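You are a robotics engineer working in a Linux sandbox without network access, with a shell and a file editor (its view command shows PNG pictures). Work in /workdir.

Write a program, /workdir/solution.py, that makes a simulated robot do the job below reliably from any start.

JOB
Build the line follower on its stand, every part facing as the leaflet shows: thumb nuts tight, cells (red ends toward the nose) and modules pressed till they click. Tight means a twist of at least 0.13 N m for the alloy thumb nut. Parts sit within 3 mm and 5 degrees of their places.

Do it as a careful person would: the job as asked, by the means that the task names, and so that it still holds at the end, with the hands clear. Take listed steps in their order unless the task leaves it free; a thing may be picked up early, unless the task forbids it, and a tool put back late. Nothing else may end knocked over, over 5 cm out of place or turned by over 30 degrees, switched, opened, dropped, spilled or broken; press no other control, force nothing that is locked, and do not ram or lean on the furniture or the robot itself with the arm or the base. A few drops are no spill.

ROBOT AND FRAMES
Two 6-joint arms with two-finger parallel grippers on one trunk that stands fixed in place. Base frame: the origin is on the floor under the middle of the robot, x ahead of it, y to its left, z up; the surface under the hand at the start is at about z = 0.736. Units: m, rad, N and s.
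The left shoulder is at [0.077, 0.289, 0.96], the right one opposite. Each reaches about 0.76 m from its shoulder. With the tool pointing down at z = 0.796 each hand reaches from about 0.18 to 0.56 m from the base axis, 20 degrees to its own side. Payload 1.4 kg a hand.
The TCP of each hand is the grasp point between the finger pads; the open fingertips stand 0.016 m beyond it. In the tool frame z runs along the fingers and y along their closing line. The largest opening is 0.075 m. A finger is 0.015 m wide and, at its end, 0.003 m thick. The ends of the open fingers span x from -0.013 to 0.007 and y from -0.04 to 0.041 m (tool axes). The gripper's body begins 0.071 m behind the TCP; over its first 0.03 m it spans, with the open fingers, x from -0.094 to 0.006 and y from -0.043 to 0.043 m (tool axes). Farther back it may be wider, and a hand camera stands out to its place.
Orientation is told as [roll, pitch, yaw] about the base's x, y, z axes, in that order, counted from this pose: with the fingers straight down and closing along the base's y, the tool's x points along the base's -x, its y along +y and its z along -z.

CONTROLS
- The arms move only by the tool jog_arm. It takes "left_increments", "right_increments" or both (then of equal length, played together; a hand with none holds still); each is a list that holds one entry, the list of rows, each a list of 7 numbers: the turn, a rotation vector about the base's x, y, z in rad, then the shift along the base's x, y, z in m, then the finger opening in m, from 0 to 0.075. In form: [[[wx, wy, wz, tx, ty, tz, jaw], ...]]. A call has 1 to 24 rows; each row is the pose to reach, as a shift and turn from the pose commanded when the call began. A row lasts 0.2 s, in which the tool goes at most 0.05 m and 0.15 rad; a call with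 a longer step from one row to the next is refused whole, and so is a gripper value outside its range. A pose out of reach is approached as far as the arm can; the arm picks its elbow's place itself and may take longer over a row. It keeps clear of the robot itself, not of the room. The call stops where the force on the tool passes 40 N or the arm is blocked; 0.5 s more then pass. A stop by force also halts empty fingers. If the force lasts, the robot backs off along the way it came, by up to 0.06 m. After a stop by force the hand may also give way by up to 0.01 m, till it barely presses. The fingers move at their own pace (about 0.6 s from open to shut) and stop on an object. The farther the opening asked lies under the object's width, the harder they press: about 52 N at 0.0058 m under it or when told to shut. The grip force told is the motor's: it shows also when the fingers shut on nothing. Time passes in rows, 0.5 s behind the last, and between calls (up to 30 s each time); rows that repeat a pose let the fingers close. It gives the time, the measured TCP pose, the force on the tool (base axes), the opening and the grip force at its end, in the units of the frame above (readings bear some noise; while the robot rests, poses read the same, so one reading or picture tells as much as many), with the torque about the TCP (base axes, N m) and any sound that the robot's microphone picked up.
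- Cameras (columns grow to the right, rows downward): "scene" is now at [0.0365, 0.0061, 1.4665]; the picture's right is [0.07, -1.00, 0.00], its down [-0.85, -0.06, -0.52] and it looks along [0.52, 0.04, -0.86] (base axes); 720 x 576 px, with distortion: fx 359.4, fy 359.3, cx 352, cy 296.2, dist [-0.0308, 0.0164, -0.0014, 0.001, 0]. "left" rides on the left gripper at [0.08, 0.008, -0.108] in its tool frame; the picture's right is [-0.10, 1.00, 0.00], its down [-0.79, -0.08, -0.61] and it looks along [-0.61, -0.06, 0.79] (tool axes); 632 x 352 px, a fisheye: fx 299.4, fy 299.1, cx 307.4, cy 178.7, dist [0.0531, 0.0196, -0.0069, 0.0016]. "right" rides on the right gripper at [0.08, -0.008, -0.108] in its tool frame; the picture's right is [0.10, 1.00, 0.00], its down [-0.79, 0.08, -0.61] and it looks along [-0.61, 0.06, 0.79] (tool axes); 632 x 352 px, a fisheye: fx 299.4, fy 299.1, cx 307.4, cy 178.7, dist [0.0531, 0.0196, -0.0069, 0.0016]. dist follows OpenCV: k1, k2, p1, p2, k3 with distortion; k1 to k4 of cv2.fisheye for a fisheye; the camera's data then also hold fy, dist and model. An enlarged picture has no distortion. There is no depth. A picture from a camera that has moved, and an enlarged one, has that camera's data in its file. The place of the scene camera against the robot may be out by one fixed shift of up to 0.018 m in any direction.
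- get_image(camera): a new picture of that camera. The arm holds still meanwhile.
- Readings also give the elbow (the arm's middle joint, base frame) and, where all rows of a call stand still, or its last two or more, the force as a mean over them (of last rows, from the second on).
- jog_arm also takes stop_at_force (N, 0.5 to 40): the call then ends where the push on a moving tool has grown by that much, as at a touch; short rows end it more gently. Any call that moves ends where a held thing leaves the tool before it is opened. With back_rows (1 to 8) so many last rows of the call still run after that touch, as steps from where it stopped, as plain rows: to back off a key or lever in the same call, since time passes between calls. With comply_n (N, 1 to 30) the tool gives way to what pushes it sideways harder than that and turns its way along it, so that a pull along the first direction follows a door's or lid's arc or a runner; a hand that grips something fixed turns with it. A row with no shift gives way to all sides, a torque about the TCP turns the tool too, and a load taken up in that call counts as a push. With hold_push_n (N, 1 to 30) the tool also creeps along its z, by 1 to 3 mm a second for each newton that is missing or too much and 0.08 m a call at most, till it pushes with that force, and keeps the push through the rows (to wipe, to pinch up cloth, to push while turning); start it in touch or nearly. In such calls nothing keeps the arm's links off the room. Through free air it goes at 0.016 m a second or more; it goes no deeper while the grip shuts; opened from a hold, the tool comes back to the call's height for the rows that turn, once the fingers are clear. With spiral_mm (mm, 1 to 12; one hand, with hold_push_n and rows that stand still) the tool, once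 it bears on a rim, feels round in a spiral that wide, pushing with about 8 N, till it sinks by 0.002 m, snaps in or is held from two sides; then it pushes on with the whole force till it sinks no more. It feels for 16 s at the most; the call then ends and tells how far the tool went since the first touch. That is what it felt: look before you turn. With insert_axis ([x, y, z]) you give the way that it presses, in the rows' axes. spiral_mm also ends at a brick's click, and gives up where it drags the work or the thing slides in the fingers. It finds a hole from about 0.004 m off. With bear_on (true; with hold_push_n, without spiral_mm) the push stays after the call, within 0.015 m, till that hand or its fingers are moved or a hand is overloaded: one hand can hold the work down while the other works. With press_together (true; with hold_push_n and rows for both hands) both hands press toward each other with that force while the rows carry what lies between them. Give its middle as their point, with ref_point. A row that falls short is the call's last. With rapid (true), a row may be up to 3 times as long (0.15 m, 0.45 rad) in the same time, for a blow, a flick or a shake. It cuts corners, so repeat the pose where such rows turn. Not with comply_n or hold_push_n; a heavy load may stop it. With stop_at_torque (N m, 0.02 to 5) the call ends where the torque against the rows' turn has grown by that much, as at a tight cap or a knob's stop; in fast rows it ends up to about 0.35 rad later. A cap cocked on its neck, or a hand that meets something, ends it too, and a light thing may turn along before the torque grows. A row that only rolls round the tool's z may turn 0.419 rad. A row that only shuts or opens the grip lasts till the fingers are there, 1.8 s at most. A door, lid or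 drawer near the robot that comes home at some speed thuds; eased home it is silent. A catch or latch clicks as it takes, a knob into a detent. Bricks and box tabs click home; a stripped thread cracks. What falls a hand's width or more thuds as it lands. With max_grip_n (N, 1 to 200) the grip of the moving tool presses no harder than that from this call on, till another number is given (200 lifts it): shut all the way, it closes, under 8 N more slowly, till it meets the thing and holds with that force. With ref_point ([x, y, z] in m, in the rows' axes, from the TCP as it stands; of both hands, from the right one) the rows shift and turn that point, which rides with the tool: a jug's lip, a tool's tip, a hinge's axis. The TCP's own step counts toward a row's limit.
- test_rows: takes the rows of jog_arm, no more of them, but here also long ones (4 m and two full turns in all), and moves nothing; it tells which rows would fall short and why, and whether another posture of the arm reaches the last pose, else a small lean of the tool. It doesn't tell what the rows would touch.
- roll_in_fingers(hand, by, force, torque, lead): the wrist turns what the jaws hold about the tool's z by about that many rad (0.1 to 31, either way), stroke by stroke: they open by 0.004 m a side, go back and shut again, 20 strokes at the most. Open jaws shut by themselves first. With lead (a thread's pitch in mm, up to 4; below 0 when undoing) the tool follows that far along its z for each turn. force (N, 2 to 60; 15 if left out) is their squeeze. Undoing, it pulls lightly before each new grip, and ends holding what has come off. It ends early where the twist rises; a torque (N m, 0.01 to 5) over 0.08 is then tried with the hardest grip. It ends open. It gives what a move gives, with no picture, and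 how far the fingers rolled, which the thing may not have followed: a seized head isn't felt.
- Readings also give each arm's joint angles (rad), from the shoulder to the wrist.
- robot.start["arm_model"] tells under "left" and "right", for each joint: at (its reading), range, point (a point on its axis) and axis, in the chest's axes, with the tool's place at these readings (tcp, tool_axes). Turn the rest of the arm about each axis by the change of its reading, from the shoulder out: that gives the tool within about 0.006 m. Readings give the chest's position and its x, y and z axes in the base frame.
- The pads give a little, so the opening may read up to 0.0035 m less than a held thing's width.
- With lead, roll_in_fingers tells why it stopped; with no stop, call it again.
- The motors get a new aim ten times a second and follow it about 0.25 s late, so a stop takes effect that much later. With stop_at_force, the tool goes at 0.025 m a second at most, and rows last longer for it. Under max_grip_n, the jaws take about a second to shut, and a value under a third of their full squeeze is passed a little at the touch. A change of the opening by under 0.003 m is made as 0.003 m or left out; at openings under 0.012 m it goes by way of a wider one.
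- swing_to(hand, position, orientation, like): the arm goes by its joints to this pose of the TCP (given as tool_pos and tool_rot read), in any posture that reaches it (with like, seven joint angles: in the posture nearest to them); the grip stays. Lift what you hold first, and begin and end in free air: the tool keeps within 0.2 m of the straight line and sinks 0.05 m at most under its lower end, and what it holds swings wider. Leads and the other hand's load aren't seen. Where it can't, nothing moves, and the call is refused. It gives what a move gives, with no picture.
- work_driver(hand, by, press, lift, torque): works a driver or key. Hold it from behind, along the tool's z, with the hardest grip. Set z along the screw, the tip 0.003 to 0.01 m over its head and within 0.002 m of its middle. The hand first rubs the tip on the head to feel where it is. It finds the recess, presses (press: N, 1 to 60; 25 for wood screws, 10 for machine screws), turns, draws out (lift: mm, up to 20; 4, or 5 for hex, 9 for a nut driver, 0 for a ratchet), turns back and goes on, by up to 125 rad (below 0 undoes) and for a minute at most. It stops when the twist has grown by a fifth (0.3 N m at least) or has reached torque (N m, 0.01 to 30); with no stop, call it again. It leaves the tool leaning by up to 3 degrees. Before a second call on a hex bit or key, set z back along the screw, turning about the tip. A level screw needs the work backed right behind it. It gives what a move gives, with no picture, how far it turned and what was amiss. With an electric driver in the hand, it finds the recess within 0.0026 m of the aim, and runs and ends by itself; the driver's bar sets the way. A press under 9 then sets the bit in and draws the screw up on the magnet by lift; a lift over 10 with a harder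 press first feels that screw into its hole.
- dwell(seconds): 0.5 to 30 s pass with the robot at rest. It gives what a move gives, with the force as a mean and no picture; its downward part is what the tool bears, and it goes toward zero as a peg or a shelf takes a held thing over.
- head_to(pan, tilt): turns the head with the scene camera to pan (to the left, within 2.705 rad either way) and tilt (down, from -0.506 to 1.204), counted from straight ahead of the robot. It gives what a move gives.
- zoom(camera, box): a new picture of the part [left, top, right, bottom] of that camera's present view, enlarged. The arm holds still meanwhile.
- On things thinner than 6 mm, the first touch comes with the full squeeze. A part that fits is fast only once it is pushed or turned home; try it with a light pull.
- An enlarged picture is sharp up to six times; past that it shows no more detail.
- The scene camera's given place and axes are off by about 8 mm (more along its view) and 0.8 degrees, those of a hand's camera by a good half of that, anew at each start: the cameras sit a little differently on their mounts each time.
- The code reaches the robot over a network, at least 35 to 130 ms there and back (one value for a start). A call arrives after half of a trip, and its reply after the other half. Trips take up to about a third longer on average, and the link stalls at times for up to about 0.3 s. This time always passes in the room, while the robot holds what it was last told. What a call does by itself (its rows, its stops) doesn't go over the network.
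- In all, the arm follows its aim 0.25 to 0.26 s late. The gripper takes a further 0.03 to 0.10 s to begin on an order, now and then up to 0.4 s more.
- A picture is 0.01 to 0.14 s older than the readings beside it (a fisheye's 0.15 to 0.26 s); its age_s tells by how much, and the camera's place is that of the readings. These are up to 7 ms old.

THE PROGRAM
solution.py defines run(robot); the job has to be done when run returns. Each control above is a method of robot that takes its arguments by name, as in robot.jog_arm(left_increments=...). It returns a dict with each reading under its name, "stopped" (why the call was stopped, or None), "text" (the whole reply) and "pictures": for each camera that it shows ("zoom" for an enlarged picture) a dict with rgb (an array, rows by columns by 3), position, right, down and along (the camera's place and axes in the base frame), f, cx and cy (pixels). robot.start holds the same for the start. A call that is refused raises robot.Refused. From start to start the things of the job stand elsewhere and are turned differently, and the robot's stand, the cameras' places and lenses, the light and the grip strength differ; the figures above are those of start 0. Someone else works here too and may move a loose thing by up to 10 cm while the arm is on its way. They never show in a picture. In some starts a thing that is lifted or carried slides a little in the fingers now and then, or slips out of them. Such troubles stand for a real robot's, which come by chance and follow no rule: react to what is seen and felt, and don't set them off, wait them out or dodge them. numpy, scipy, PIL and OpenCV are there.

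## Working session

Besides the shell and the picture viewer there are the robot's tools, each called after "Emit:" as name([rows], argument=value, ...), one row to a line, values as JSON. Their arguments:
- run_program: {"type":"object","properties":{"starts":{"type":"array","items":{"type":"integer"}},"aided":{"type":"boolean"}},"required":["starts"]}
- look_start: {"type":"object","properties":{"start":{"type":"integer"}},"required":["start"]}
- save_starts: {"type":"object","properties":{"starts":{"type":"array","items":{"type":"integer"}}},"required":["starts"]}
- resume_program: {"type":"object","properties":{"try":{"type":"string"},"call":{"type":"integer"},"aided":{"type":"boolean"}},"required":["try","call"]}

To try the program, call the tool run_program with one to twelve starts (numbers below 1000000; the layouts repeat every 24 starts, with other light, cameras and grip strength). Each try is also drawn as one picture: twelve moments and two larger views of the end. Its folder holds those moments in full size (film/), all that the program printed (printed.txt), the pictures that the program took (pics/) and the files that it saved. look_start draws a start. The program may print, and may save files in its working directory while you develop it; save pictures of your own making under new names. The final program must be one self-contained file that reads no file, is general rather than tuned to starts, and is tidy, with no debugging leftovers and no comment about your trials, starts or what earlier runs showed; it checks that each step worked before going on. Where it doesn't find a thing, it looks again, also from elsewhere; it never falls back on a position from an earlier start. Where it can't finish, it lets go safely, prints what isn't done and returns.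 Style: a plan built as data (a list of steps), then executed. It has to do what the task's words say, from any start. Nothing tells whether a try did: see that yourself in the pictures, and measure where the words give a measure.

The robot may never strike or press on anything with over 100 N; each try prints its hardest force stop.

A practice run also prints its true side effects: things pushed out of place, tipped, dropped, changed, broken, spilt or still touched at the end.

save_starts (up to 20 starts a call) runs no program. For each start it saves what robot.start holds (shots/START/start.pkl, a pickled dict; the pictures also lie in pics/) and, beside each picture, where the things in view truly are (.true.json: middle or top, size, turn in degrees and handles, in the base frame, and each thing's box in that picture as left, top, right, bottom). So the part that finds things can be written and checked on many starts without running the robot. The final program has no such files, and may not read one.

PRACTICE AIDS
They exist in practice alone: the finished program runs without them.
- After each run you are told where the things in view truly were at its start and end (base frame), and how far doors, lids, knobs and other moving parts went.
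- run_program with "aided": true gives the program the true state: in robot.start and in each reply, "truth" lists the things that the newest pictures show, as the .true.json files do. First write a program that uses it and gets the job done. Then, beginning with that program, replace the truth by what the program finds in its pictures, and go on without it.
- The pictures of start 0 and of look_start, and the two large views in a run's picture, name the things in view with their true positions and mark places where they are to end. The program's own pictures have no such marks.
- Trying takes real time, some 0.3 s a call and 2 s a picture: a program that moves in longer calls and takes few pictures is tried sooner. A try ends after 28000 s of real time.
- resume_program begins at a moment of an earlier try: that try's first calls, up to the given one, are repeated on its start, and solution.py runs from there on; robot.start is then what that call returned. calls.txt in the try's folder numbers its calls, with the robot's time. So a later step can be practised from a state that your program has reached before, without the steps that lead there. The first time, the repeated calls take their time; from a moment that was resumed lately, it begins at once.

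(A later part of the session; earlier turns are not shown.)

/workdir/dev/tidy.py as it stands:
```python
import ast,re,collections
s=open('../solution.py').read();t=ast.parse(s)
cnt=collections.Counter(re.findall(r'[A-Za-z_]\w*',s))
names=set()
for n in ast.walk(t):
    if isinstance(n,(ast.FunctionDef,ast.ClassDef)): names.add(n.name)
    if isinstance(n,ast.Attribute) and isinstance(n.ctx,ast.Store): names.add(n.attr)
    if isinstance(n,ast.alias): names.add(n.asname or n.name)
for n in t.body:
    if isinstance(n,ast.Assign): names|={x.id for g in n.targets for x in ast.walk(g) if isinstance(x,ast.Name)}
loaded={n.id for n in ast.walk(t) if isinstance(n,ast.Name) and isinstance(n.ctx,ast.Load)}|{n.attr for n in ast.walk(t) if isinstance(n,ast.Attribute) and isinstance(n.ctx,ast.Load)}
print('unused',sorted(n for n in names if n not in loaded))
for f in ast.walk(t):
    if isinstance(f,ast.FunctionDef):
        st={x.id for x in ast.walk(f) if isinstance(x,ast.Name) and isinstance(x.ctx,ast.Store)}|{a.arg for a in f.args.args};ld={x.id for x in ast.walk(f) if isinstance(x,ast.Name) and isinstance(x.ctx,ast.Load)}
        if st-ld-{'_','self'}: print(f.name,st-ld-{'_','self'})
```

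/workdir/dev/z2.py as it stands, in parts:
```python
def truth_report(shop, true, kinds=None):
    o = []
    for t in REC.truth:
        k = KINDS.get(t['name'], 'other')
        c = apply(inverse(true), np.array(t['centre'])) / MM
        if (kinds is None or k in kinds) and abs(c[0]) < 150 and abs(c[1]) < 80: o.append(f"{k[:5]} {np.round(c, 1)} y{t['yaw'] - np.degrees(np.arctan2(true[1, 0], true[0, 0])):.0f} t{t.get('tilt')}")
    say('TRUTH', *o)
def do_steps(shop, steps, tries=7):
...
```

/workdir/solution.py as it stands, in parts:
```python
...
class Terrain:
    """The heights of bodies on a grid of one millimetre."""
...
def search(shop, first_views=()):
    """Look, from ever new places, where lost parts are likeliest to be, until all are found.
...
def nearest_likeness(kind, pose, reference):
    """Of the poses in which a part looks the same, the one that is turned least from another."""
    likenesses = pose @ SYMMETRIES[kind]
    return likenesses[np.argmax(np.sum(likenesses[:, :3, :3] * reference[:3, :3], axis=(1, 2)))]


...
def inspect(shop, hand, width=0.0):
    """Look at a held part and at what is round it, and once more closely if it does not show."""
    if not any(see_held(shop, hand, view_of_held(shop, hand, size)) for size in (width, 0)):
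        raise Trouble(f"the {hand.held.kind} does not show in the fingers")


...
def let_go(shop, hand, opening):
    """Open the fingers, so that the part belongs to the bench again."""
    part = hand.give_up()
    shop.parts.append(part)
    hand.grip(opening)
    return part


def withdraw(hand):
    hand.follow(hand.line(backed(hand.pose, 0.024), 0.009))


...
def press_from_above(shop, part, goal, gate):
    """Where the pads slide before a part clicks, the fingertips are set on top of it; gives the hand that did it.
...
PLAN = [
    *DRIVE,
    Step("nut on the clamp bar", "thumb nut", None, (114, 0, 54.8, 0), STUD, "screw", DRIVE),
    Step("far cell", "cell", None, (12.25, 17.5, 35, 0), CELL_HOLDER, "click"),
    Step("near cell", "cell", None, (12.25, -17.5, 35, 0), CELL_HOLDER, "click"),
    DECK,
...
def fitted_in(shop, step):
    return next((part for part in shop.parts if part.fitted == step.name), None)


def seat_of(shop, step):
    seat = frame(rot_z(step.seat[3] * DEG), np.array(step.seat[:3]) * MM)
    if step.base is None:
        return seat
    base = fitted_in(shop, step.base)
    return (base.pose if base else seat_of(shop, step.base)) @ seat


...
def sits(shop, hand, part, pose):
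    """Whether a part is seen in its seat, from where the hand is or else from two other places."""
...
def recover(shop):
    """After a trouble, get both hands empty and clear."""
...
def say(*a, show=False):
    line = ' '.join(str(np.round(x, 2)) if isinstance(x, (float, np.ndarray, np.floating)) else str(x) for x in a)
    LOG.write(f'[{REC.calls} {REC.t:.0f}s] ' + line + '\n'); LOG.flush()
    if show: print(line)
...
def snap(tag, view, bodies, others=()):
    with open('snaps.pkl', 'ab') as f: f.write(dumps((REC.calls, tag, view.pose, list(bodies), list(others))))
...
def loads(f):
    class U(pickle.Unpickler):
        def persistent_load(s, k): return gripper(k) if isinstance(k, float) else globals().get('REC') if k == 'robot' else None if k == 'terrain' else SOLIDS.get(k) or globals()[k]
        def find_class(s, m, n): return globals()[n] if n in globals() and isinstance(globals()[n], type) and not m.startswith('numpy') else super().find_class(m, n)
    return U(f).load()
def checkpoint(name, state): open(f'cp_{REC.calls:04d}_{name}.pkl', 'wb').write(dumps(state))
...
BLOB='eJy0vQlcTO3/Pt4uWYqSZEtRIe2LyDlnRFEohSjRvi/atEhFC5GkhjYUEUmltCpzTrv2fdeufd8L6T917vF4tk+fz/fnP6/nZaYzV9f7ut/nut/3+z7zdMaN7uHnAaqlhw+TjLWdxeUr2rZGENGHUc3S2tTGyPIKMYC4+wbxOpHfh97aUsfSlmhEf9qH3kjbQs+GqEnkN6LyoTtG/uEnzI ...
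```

```bash
cd /workdir/dev; sed -n 1,58p harness.py | cut -c1-200; sed -n 251,293p src/e_arm.py; cat build.py | cut -c1-160
```

```text
# ---- dev harness ----
import pickle, time, traceback, base64, zlib
np.set_printoptions(precision=2, suppress=True, linewidth=200)
KINDS = {'drive unit': 'drive unit', 'clamp bar': 'clamp bar', 'upper deck': 'deck', 'lithium cell': 'cell', 'line sensor': 'line sensor',
         'alloy thumb nut': 'thumb nut', 'controller board': 'controller', 'driver module': 'driver', 'buzzer module': 'buzzer', 'range sensor': 'range sensor', 'robot chassis': 'chassis', 'robot boar
class Rec:
    def __init__(s, robot):
        s.robot = robot; s.start = robot.start; s.Refused = robot.Refused; s.log = []; s.truth = robot.start.get('truth', []); s.calls = 0; s.npic = 0; s.t = 0; s.add('start', {}, robot.start)
    def add(s, n, k, r):
        e = {a: b for a, b in r.items() if a != 'pictures'}
        e['pictures'] = {c: {a: b for a, b in p.items() if a != 'rgb'} for c, p in r.get('pictures', {}).items()}
        s.log.append((n, k, e, time.time())); s.t = r.get('time', s.t)
        if r.get('truth'): s.truth = r['truth']
    def __getattr__(s, n):
        if n.startswith('__'): raise AttributeError(n)
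        def f(**k):
            r = getattr(s.robot, n)(**k); s.calls += 1; s.add(n, k, r)
            return r
        return f
LOG = open('log.txt', 'w'); SHOTS = []
def say(*a, show=False):
    line = ' '.join(str(np.round(x, 2)) if isinstance(x, (float, np.ndarray, np.floating)) else str(x) for x in a)
    LOG.write(f'[{REC.calls} {REC.t:.0f}s] ' + line + '\n'); LOG.flush()
    if show: print(line)
def fmt(d): return np.r_[d[:3] / DEG, d[3:] / MM]
def true_board(truth):
    dk = [x for x in truth if x['name'] == 'upper deck'][0]; bar = [x for x in truth if x['name'] == 'clamp bar'][0]
    a = np.array(dk['centre']); v = a - bar['centre']; R = rot_z(np.arctan2(v[1], v[0]) - np.radians(7.28)); return frame(R, a - R @ [.2712, .065, .0165])
def snap(tag, view, bodies, others=()):
    with open('snaps.pkl', 'ab') as f: f.write(dumps((REC.calls, tag, view.pose, list(bodies), list(others))))
def keep(hand, reply):
    p = dict(reply['pictures']['zoom']); p['rgb'] = cv2.imencode('.jpg', np.ascontiguousarray(p['rgb'][:, :, ::-1]), [1, 96, cv2.IMWRITE_JPEG_SAMPLING_FACTOR, cv2.IMWRITE_JPEG_SAMPLING_FACTOR_444])[1]
    open(f'v{REC.calls:04d}.pkl', 'wb').write(dumps((SHOP, hand, p)))
def dumps(state):
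    import io
    class P(pickle.Pickler):
        def persistent_id(s, o):
            if o is REC: return 'robot'
            if isinstance(o, Terrain): return 'terrain'
            if isinstance(o, Solid):
                for k, v in dict(SOLIDS, CHASSIS=CHASSIS, BENCH=BENCH, WALLS=WALLS, PLINTH=PLINTH).items():
                    if o is v: return k
                return float(2 * (abs(o.corners[0, 1]) - FINGER[0][3] * MM))
    f = io.BytesIO(); P(f).dump(state); return f.getvalue()
def loads(f):
    class U(pickle.Unpickler):
        def persistent_load(s, k): return gripper(k) if isinstance(k, float) else globals().get('REC') if k == 'robot' else None if k == 'terrain' else SOLIDS.get(k) or globals()[k]
        def find_class(s, m, n): return globals()[n] if n in globals() and isinstance(globals()[n], type) and not m.startswith('numpy') else super().find_class(m, n)
    return U(f).load()
def checkpoint(name, state): open(f'cp_{REC.calls:04d}_{name}.pkl', 'wb').write(dumps(state))
def restore(blob):
    import io
    shop = loads(io.BytesIO(zlib.decompress(base64.b64decode(blob)))); shop.bench = Terrain(shop.fixtures); shop.ground = Terrain(shop.room, shop.bench); globals()['SHOP'] = shop
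    return shop
def run(robot):
    global REC
    REC = Rec(robot); REC.calls = FIRST_CALL
    def send(self, aims, jaws=None, **options):
        """Play joint aims, one a row, with more rows put in where a step is too long."""
        jaws = [self.jaw] * len(aims) if jaws is None else jaws
        limit = np.array([0.14, 0.046]) * (3 if options.get("rapid") else 1)
        rows, last = [], self.aim
        for aim, jaw in zip(aims, jaws):
            count = 1
            while True:
                steps = np.linspace(last, aim, count + 1)
                poses = forward(steps)
                if np.all(np.linalg.norm(difference(poses[1:], poses[:-1]).reshape(-1, 2, 3), axis=2) < limit):
                    break
                count += 1
            rows += [(step, jaw) for step in steps[1:]]
            last = aim
        for first in range(0, len(rows), 24):
            batch = rows[first:first + 24]
            start = forward(self.aim)
            increments = [[*difference(forward(aim), start).tolist(), float(jaw)] for aim, jaw in batch]
            reply = self.robot.jog_arm(**{self.hand + "_increments": [increments]}, **options)
            if "out of reach" in reply["text"]:
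                reply["stopped"] = reply["stopped"] or "out of reach"
            self.aim, self.jaw = batch[-1]
            self.take(reply)
            if reply["stopped"]:
                self.swing(self.aim)
                break
        return reply

    def swing(self, aim):
        """Set the aim outright, to one near by: after a stop of either hand, this makes the aim known again."""
        pose = self.stand @ forward(aim)
        turn = Rotation.from_matrix(pose[:3, :3] @ TOOL_DOWN).as_euler("xyz")
        try:
            reply = self.robot.swing_to(hand=self.hand, position=pose[:3, 3].tolist(), orientation=turn.tolist(),
                                        like=self.angles)
        except self.robot.Refused:
            say('SWING REFUSED', traceback.format_exc()[-300:])  #D
            row = [*difference(forward(aim), forward(self.aim)).tolist(), self.jaw]
            reply = self.robot.jog_arm(**{self.hand + "_increments": [[row, row]]}, rapid=True)
        self.aim = aim
        self.take(reply)

import sys,glob,base64,zlib,os,re
s='\n\n'.join(open(f).read().rstrip()+'\n' for f in sorted(glob.glob('/workdir/dev/src/*.py')))
args=sys.argv[1:]
if args:
    s=s.replace('\ndef run(robot):','\ndef real_run(robot):')
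    s+=open('/workdir/dev/harness.py').read();first=0;blob=None
    for a in args:
        if a.endswith('.pkl'):
            first=int(re.search(r'cp_(\d+)_',a).group(1));blob=base64.b64encode(zlib.compress(open(a,'rb').read())).decode();print('resume',a.split('/')[-2],fir
        else: s+='\n'+open('/workdir/dev/'+a).read()
    s+=f'\nFIRST_CALL={first}\nBLOB={blob!r}\n'
if not args: s=''.join(l for l in s.splitlines(True) if not l.rstrip().endswith('#D'))
open('/workdir/solution.py','w').write(s);compile(s,'solution.py','exec')
```

```bash
cd /workdir/dev; cp ../runs/078_start203/v0744.pkl ../runs/078_start203/cp_0744_view.pkl
cat > z20.py <<'EOF'
def experiment(robot):
    import io
    shop, hand, _ = loads(io.BytesIO(zlib.decompress(base64.b64decode(BLOB))))
    shop.bench = Terrain(shop.fixtures); shop.ground = Terrain(shop.room, shop.bench); globals()['SHOP'] = shop
    hand = [h for h in shop.hands if h.held][0]
    i = [i for i, step in enumerate(PLAN) if not fitted_in(shop, step)][0]; step = PLAN[i]
    pose = nearest_likeness(step.kind, seat_of(shop, step), hand.load)
    inspect(shop, hand)
    part = let_go(shop, hand, hand.width + 0.010)
    part.on_chassis = True
    withdraw(hand)
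    try:
        hand = press_from_above(shop, part, pose, step.gates[-1])
        say('PRODDED HOME', sits(shop, hand, part, pose), show=True)
        truth_report(shop, shop.true, [step.kind, 'chassis'])
        return
    except Trouble as error:
        say('TROUBLE', error, show=True)
    truth_report(shop, shop.true, [step.kind, 'chassis'])
    shop.working.mishaps = (*shop.working.mishaps, shop.working.pose)
    recover(shop); search(shop)
    do_steps(shop, [i])
EOF
python build.py z2.py z20.py ../runs/078_start203/cp_0744_view.pkl; ls -la ../solution.py; grep -n "^def nearest_likeness" -A8 src/*.py
```

```text
resume 078_start203 744
-rw-r--r-- 1 agent agent 453769 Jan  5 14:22 ../solution.py
src/k_handle.py:18:def nearest_likeness(kind, pose, reference):
src/k_handle.py-19-    """Of the poses in which a part looks the same, the one that is turned least from another."""
src/k_handle.py-20-    likenesses = pose @ SYMMETRIES[kind]
src/k_handle.py-21-    return likenesses[np.argmax(np.sum(likenesses[:, :3, :3] * reference[:3, :3], axis=(1, 2)))]
src/k_handle.py-22-
src/k_handle.py-23-
src/k_handle.py-24-def see_held(shop, hand, view):
src/k_handle.py-25-    """Find how a part sits in the fingers, where it may have slid or turned; false if it ought to show and does not."""
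src/k_handle.py-26-    tool, solid = view.pose @ inverse(hand.mount), hand.held.solid
```

Emit:
resume_program(try="078_start203", call=744, aided=true)

```text
start 203: the program ran to its end; ended at 1495 s after 39 calls; force stops 0; side effects: none; picture: runs/080_start203/film.png
truly, at the start (base frame, m): drive unit middle [0.643, 0.293, 0.792], turned -101.0 degrees; drive unit middle [0.624, 0.195, 0.792], turned -101.0 degrees; clamp bar middle [0.621, 0.376, 0.775], turned -101.0 degrees; upper deck middle [0.576, -0.293, 0.776], turned -101.0 degrees; lithium cell middle [0.469, 0.245, 0.765], turned 180.0 degrees; line sensor middle [0.631, -0.162, 0.767], turned -106.0 degrees; lithium cell middle [0.535, 0.204, 0.769], turned -101.0 degrees; line sensor middle [0.399, -0.116, 0.755], turned 143.0 degrees; alloy thumb nut middle [0.487, 0.039, 0.766], turned -165.0 degrees; alloy thumb nut middle [0.449, -0.018, 0.766], turned -130.0 degrees; alloy thumb nut middle [0.252, -0.238, 0.754], turned 53.0 degrees; controller board middle [0.424, -0.47, 0.755], turned 103.0 degrees; driver module middle [0.481, -0.253, 0.769], turned -53.0 degrees; buzzer module middle [0.535, -0.472, 0.757], turned -93.0 degrees; range sensor middle [0.367, -0.217, 0.756], turned 24.0 degrees; robot chassis middle [0.565, -0.015, 0.797], turned -101.0 degrees
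truly, at the end (base frame, m): drive unit middle [0.583, -0.134, 0.796], turned 79.0 degrees; drive unit middle [0.503, -0.118, 0.796], turned -101.0 degrees; clamp bar middle [0.543, -0.127, 0.811], turned -102.0 degrees; upper deck middle [0.562, -0.026, 0.818], turned -101.0 degrees; line sensor middle [0.358, 0.008, 0.755], turned -41.0 degrees; lithium cell middle [0.545, -0.023, 0.795], turned -102.0 degrees; line sensor middle [0.399, -0.116, 0.755], turned 143.0 degrees; alloy thumb nut middle [0.574, 0.032, 0.823], turned 90.0 degrees; alloy thumb nut middle [0.55, -0.085, 0.823], turned -145.0 degrees; alloy thumb nut middle [0.542, -0.127, 0.82], turned -28.0 degrees; controller board middle [0.424, -0.47, 0.755], turned 103.0 degrees; driver module middle [0.481, -0.253, 0.769], turned -53.0 degrees; buzzer module middle [0.568, 0.004, 0.828], turned -101.0 degrees; range sensor middle [0.367, -0.217, 0.756], turned 24.0 degrees
TROUBLE the buzzer does not lie in the mouth of its seat
calls 783 sim 1495 real 107
```

```bash
cd /workdir; cut -c1-170 runs/080_start203/log.txt | head -100
```

```text
[745 1427s]   look 0.65 602 [-0.02 -0.02  0.01  0.25 -0.11 -0.55]
[745 1427s]   held 0.63 [-0.01  0.19  0.01  0.01  0.    0.  ]
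[748 1432s]   travel right 10 to [ 51.59  13.44 121.34] miss [-1.15  0.14 -0.45  3.68 -1.08 -6.83] None
[749 1432s]   look 0.84 732 [ 0.12  0.05  0.23 -0.13  0.27  0.64]
[749 1432s]   located buzzer 0.9 [-0.2  -0.47  0.96 -0.13  3.51 -1.81]
[749 1432s] TROUBLE the buzzer does not lie in the mouth of its seat
[749 1432s] TRUTH buzze [-18.3   3.   68.5] y1 t0 chass [ 0.6  0.6 37.5] y0 t0
[749 1432s] === STEP 9 buzzer
[749 1432s] start buzzer 13.86 left width 16.0 26.0 skew 0.0 along [-0.01  0.64 -0.77] tip [0.   2.45 4.83] 109
[750 1445s]   travel right 14 to [ 397.6  -267.59  323.24] miss [ 0.42 -0.21 -0.14  1.43 -1.97  0.44] None
[752 1450s]   travel left 15 to [-17.48  -5.12 105.06] miss [-0.12 -0.1   0.02  1.45 -0.37 -1.55] None
[753 1450s]   look 0.67 753 [-0.01 -0.08  0.03  0.07 -0.05  0.09]
[754 1450s]   look 0.61 559 [ 0.19 -0.06  0.13 -0.12 -0.58  0.2 ]
[754 1450s]   located buzzer 0.78 [ 0.52  0.58 -0.36 -0.13 -0.33  0.26]
[754 1450s]   found off by [ 0.52  0.58 -0.36 -0.09 -0.4   0.18]
[755 1453s]   at grip [ 0.02 -0.24  0.07 -0.15  0.11 -1.97]
[756 1454s]     nudge [ 0.   -3.3   0.    0.    0.    2.17] [ 0.    0.19  0.01 -0.34  0.    4.69] 
[757 1455s]     nudge [ 0.   -3.42  0.    0.    0.   -1.62] [ 0.   -8.75  0.06  0.19  0.    0.  ] 
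[758 1456s]     nudge [ 0.    5.25  0.    0.    0.   -1.79] [ 0.    0.5  -0.38 -0.57  0.   -2.16] 
[759 1458s]     nudge [0.   5.05 0.   0.   2.03 5.53] [0.   4.94 0.09 0.12 1.05 2.89] 
[759 1458s]   settled [ 0.21 -0.17 -0.21 -0.01  0.58 -0.08] [-2.07 -4.07  1.68]
[760 1459s]   gripped 15.0 of 16.0 55.1
[762 1460s]   look 0.74 580 [-0.17  0.03 -0.02  0.63  0.13 -0.04]
[762 1460s]   held 0.71 [-0.08 -1.13  0.16 -0.55  0.01 -0.1 ]
[762 1460s] stop 11.45 True [-18.97  -0.28  68.6 ] tilt 0.0 along [-0.    0.63 -0.78] 32.0
[763 1462s]   travel left 2 to [-17.92  -8.62  92.27] miss [-0.04  0.15 -0.04  0.99 -0.96 -3.18] None
[764 1462s]   look 0.7 667 [ 0.07  0.08  0.03 -0.18 -0.21 -0.3 ]
[764 1462s]   held 0.71 [ 0.02  0.6  -0.03  0.1   0.01  0.05]
[766 1466s]     nudge [ 0.   -3.27  0.    8.14 -7.14  0.  ] [ 0.    1.25 -0.75 20.59 -2.8   0.  ] 
[767 1467s]     nudge [  0.    -4.42   0.   -10.62  -4.21   0.  ] [ 0.   -0.45 -0.44  0.12 -5.05  0.  ] BLOCKED
[768 1467s]   look 0.66 580 [ 0.09 -0.03 -0.07 -0.05 -0.48  0.3 ]
[768 1467s]   held 0.62 [-0.04  1.29  0.16  0.19 -0.04  0.  ]
[768 1467s]   line up [ 1.99 -0.75 -0.1   1.08  3.09  3.46] [ 1.66 -0.62 -0.08  1.69  3.33  1.73]
[769 1469s]     nudge [  0.    -4.13   0.   -12.41   0.     2.41] [  0.    -2.48   3.76 -11.13   0.     0.  ] 
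[770 1470s]     nudge [ 0.   -3.01  0.   -5.53  0.    2.49] [ 0.    0.17 -0.23  0.14  0.    0.  ] 
[771 1472s]     nudge [ 0.   -3.09  0.   -5.44  0.    2.49] [ 0.    0.17 -0.02 -5.56  0.    5.24] 
[771 1472s]   lined   [ 1.   -0.52  0.11  0.19 -0.05  0.75]
[772 1473s]   dipped [-1.63  0.8  -0.13 -0.33 -0.11  1.74] gate 4 [-2.69 -5.1   0.98]
[773 1473s]   look 0.65 578 [ 0.01 -0.   -0.1  -0.08  0.03 -0.13]
[773 1473s]   held 0.63 [ 0.02 -0.04  0.01 -0.02  0.03  0.01]
[773 1473s]   seen   [-1.57  0.79 -0.26 -0.32  0.2   1.35]
[773 1473s]   down [-1.57  0.79 -0.26 -0.32  0.2   1.35] [-2.69 -5.1   0.98]
[774 1477s]   pressed 19 0 [-1.6   0.82 -0.28 -0.39  0.08  1.2 ] [-1.05 -3.06  1.09]
[775 1477s]   look 0.64 567 [ 0.02 -0.03 -0.01  0.07  0.09  0.06]
[775 1477s]   held 0.61 [ 0.    0.   -0.01  0.   -0.   -0.  ]
[775 1477s]   seen   [-1.55  0.77 -0.28 -0.22  0.4   1.26]
[776 1482s] SOUND heard: snap None
[776 1482s]   pressed 26 1 [-1.48  0.67 -0.2  -0.4  -0.29  0.23] [0.84 0.97 1.2 ]
[777 1486s]   pressed 31 1 [-1.52  0.61 -0.11 -0.32 -0.35  0.16] [0.2  0.03 1.1 ]
[780 1488s]   look 0.62 551 [ 0.04  0.    0.08 -0.29 -0.04 -0.09]
[780 1488s]   located buzzer 0.79 [-0.03  0.2   0.   -0.18 -0.26  0.36]
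[780 1488s] TRUTH buzze [-18.7  -0.2  68.5] y0 t0 chass [ 0.6  0.6 37.5] y0 t0
[780 1488s] done 9 56 s 31 calls
[781 1493s]   travel left 15 to [-295.63 -402.73  331.46] miss [ 0.53  0.5   0.02  0.06 -0.49  2.77] None
[783 1495s]   travel right 1 to [ 395.79 -265.96  321.23] miss [-0.34  0.12 -0.04 -0.38 -0.34 -1.56] None
```

```bash
cd /workdir/dev; cp ../runs/080_start203/v0773.pkl ../runs/080_start203/cp_0773_view.pkl; python build.py z2.py z20.py ../runs/080_start203/cp_0773_view.pkl
```

```text
resume 080_start203 773
```

Emit:
resume_program(try="080_start203", call=773, aided=true)

```text
start 203: the program ran to its end; ended at 1564 s after 47 calls; force stops 0; side effects: none; picture: runs/081_start203/film.png
truly, at the start (base frame, m): drive unit middle [0.643, 0.293, 0.792], turned -101.0 degrees; drive unit middle [0.624, 0.195, 0.792], turned -101.0 degrees; clamp bar middle [0.621, 0.376, 0.775], turned -101.0 degrees; upper deck middle [0.576, -0.293, 0.776], turned -101.0 degrees; lithium cell middle [0.469, 0.245, 0.765], turned 180.0 degrees; line sensor middle [0.631, -0.162, 0.767], turned -106.0 degrees; lithium cell middle [0.535, 0.204, 0.769], turned -101.0 degrees; line sensor middle [0.399, -0.116, 0.755], turned 143.0 degrees; alloy thumb nut middle [0.487, 0.039, 0.766], turned -165.0 degrees; alloy thumb nut middle [0.449, -0.018, 0.766], turned -130.0 degrees; alloy thumb nut middle [0.252, -0.238, 0.754], turned 53.0 degrees; controller board middle [0.424, -0.47, 0.755], turned 103.0 degrees; driver module middle [0.481, -0.253, 0.769], turned -53.0 degrees; buzzer module middle [0.535, -0.472, 0.757], turned -93.0 degrees; range sensor middle [0.367, -0.217, 0.756], turned 24.0 degrees; robot chassis middle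 [0.565, -0.015, 0.797], turned -101.0 degrees
truly, at the end (base frame, m): drive unit middle [0.583, -0.134, 0.796], turned 79.0 degrees; drive unit middle [0.503, -0.118, 0.796], turned -101.0 degrees; clamp bar middle [0.543, -0.127, 0.811], turned -102.0 degrees; upper deck middle [0.563, -0.026, 0.818], turned -101.0 degrees; line sensor middle [0.358, 0.008, 0.755], turned -41.0 degrees; lithium cell middle [0.545, -0.023, 0.795], turned -102.0 degrees; line sensor middle [0.399, -0.116, 0.755], turned 143.0 degrees; alloy thumb nut middle [0.574, 0.032, 0.823], turned 90.0 degrees; alloy thumb nut middle [0.551, -0.085, 0.823], turned -145.0 degrees; alloy thumb nut middle [0.542, -0.127, 0.82], turned -28.0 degrees; controller board middle [0.424, -0.47, 0.755], turned 103.0 degrees; driver module middle [0.481, -0.253, 0.769], turned -53.0 degrees; buzzer module middle [0.568, 0.004, 0.828], turned -101.0 degrees; range sensor middle [0.367, -0.217, 0.756], turned 24.0 degrees
TROUBLE the buzzer does not click
calls 820 sim 1564 real 166
```

```bash
cd /workdir; cut -c1-170 runs/081_start203/log.txt | head -60; cd dev; python build.py; python tidy.py; awk 'length>120' ../solution.py | wc -l; wc ../solution.py
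```

```text
[774 1474s]   look 0.64 569 [ 0.01  0.01 -0.07 -0.03  0.05 -0.44]
[774 1474s]   held 0.62 [ 0.   -0.06  0.03 -0.02  0.03  0.01]
[777 1480s]   travel left 11 to [-82.9  -16.95 120.15] miss [-0.07  0.01  0.32  0.08  1.23 -1.31] None
[778 1480s]   look 0.71 534 [ 0.02  0.09  0.24  0.4  -0.97  0.29]
[778 1480s]   located buzzer 0.89 [-0.6   0.12 -0.14  0.21  0.84 -1.06]
[779 1482s]   travel left 4 to [-25.06  -1.74 121.14] miss [ 0.33 -0.03  0.25  0.56  0.62 -0.22] None
[780 1482s]   look 0.89 473 [ 0.08  0.03  0.23  0.03 -0.6  -0.01]
[782 1486s]     nudge [  0.     0.     0.     0.    -4.69 -18.36] [  0.    -0.31   1.4   -1.32   0.   -18.07] 
[784 1490s]   prodded 19 0 [-0.09  0.08 -0.07  0.82 -0.57  2.46] [-0.81 -3.22  1.48]
[785 1494s]   prodded 26 0 [-0.17  0.08 -0.09  0.86 -0.51  2.44] [-1.13  0.08  1.61]
[786 1498s]   prodded 31 0 [-0.47  0.11 -0.09  0.87 -0.68  2.52] [-0.13 -1.97  1.09]
[787 1502s]   prodded 35 0 [-0.95  0.47  0.    0.2  -0.3   1.8 ] [-0.39  9.59  0.86]
[788 1507s]   prodded 37 0 [-0.95  0.62  0.05 -0.28 -1.33  1.68] [-0.16  1.39  0.81]
[789 1509s] TROUBLE the buzzer does not click
[789 1509s] TRUTH buzze [-18.9   0.8  70.5] y0 t0 chass [ 0.6  0.6 37.5] y0 t0
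[789 1509s] === STEP 9 buzzer
[789 1509s] start buzzer 14.08 left width 16.0 26.0 skew 0.0 along [-0.01  0.63 -0.77] tip [0.   2.45 4.83] 109
[790 1520s]   travel left 11 to [-19.92  -5.53 106.49] miss [ 0.24  0.23  0.12 -1.28  1.69 -0.17] None
[791 1520s]   look 0.67 758 [-0.02 -0.04  0.01  0.17 -0.09 -0.03]
[792 1520s]   look 0.62 558 [ 0.17 -0.01  0.08  0.05 -0.49  0.1 ]
[792 1520s]   located buzzer 0.77 [ 0.75  0.12  0.08 -0.2  -0.59  1.45]
[792 1520s]   found off by [ 0.75  0.12  0.08 -0.17 -0.69  1.35]
[793 1522s]   at grip [ 0.38 -0.2   0.08 -0.72  1.89  1.18]
[794 1524s]     nudge [0.   0.   0.   7.92 7.52 0.  ] [ 0.    0.38  2.38 -1.65  8.85  0.  ] 
[795 1525s]     nudge [ -3.41   0.     0.     4.87 -12.53   0.  ] [ -0.56  -0.22   0.32   0.39 -11.35   0.  ] 
[796 1526s]     nudge [-2.5   0.    0.    4.31  0.    0.  ] [-2.41 -0.18 -0.09 11.2  -1.42  0.  ] 
[797 1527s]     nudge [ 0.    0.    0.   -6.    0.   -3.94] [ 0.    0.14 -0.19  0.74  0.   -7.01] 
[798 1529s]     nudge [ 0.    0.    0.   -6.61  0.    2.24] [ 0.   -0.11  0.48 -1.74  0.    0.07] 
[799 1530s]     nudge [ 0.    0.    0.   -5.57  0.    2.33] [ 0.    0.07 -0.11 -0.03  0.    0.76] 
[799 1530s]   settled [-0.17 -0.02  0.32 -0.42 -0.97 -0.76] [-1.54 -4.76 -1.42]
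[800 1531s]   gripped 15.1 of 16.0 55.0
[802 1533s]   look 0.74 593 [-0.18  0.02  0.   -0.26  0.01 -0.38]
[802 1533s]   held 0.63 [ 0.36 -0.55 -0.63 -0.4  -0.19 -0.06]
[802 1533s] stop 11.54 True [-18.97  -0.28  68.6 ] tilt 0.0 along [-0.01  0.63 -0.77] 32.0
[803 1534s]   travel left 2 to [-19.43  -7.91  93.44] miss [ 0.08  0.13 -0.03 -0.41  1.02 -1.7 ] None
[804 1534s]   look 0.7 670 [0.11 0.02 0.07 0.08 0.34 0.14]
[804 1534s]   held 0.66 [-0.08  0.34  0.1   0.07  0.04  0.02]
[806 1537s]   look 0.66 570 [ 0.05  0.04  0.01  0.04 -0.45  0.02]
[806 1537s]   slide search 0.55 44.56 0.61 57.79 [ 0.18 -0.09 -0.66  2.28  0.23 -3.68]
[806 1537s]   held 0.55 [ 0.22  0.41 -0.33  0.26 -0.04  0.  ]
[806 1537s]   line up [ 0.29  0.12 -0.08  0.74  0.67  1.53] [ 0.25  0.1  -0.07  1.33  0.49  0.76]
[807 1539s]     nudge [ 0.   -2.64  0.    0.    0.   -9.43] [ 0.    0.62 -0.09 -0.22 -0.9  -8.23] 
[807 1539s]   lined   [ 0.24  0.32 -0.39  0.74  0.33  0.9 ]
[808 1540s]   dipped [-0.62 -0.25  0.47 -0.48 -0.08  1.43] gate 4 [-2.32 -5.95  2.37]
[809 1540s]   look 0.64 570 [ 0.03 -0.06 -0.07  0.06 -0.03  0.05]
[809 1540s]   held 0.54 [-0.2  -0.63  0.17 -0.27  0.08 -0.01]
[809 1540s]   seen   [ 0.04 -0.03  0.37 -0.5   0.24  1.72]
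[810 1542s]   down [ 0.02 -0.03  0.14 -0.16  0.17  1.61] [-1.33 -2.61  3.09]
[811 1546s]   pressed 19 0 [ 0.08  0.03  0.09 -0.27  0.43  1.35] [ 0.07 -1.43  2.09]
[812 1546s]   look 0.63 561 [ 0.01  0.04 -0.03 -0.02 -0.1   0.29]
[812 1546s]   held 0.5 [-0.08 -0.11  0.12 -0.06  0.   -0.01]
[812 1546s]   seen   [ 0.22  0.21  0.02 -0.26  0.52  1.62]
[813 1550s] SOUND heard: snap None
[813 1550s]   pressed 26 1 [-0.47  0.71  0.12 -1.19  0.31  0.09] [1.14 2.04 1.61]
[814 1555s]   pressed 31 1 [-0.65  0.88  0.15 -1.49  0.42  0.09] [-0.89 -3.33  1.08]
[817 1557s]   look 0.62 562 [ 0.03 -0.02 -0.03  1.08 -0.57  0.11]
[817 1557s]   located buzzer 0.79 [ 0.3   0.28  0.01 -0.18 -0.04  0.3 ]
[817 1557s] TRUTH buzze [-18.7  -0.2  68.5] y0 t0 chass [ 0.6  0.6 37.5] y0 t0
[817 1557s] done 9 49 s 28 calls
[818 1562s]   travel left 15 to [-297.76 -402.59  331.9 ] miss [ 0.77  0.7  -0.28 -2.08 -0.08  3.  ] None
unused []
0
  3146  19733 157023 ../solution.py
```

```bash
cd /workdir; cp solution.py final_082.py; rm -rf src_082; cp -r dev/src src_082; grep -c "#D\|say(\|snap(\|checkpoint(\|open(" solution.py; diff final_075.py final_082.py; df -h /workdir | tail -1
```

```text
0
2750,2753c2750,2766
< def press_from_above(shop, part, goal):
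<     """Where the pads slide before a part clicks, the fingertips are set on top of it; gives the hand that did it."""
<     spot = np.array(PRESSED_AT.get(part.kind, (0, 0, 10))) * MM
<     hand, tool = prodding_pose(shop, part, apply(goal, spot))
---
> def lies_in_mouth(shop, part, goal, gate):
>     """Whether a part lies right in the mouth of its seat, which only a free view from above shows well."""
>     guesses = [shift(0, aside * MM, share * gate.height * MM) @ goal
>                for aside in (0, 3, -3, 6, -6) for share in (0.25, 0.75)]
>     seen = locate(shop, shop.go_and_see(part.middle, 0), part, guesses, goal)
>     return seen and norm((part.middle - apply(goal, part.solid.middle))[:2]) < 1.6 * MM
> 
> 
> def press_from_above(shop, part, goal, gate):
>     """Where the pads slide before a part clicks, the fingertips are set on top of it; gives the hand that did it.
> 
>     A part that is off its seat would tip and shoot out from under them, so it has to be led in anew instead.
>     """
>     if not lies_in_mouth(shop, part, goal, gate):
>         raise Trouble(f"the {part.kind} does not lie in the mouth of its seat")
>     point = apply(part.pose, np.array(PRESSED_AT.get(part.kind, (0, 0, 10))) * MM)
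>     hand, tool = prodding_pose(shop, part, point)
2756,2760c2769
<     guesses = [shift(z=height * MM) @ goal for height in (2, 7)]
<     if not locate(shop, hand, part, guesses, goal) or norm((part.middle - apply(goal, part.solid.middle))[:2]) > 3 * MM:
<         raise Trouble(f"the {part.kind} does not lie in the mouth of its seat")
<     point = apply(part.pose, spot)
<     tool = shift(*(point - apply(tool, TIP))) @ tool
---
>     shop.look(hand, part.middle, 0.13, part)
2768c2777
<         if clicked:
---
>         if clicked or norm(difference(hand.pose, tool)[3:5]) > 3 * MM:
3061c3070
<             hand = press_from_above(shop, part, pose)
---
>             hand = press_from_above(shop, part, pose, step.gates[-1])
/dev/vda        252G   24G   58G  30% /
```

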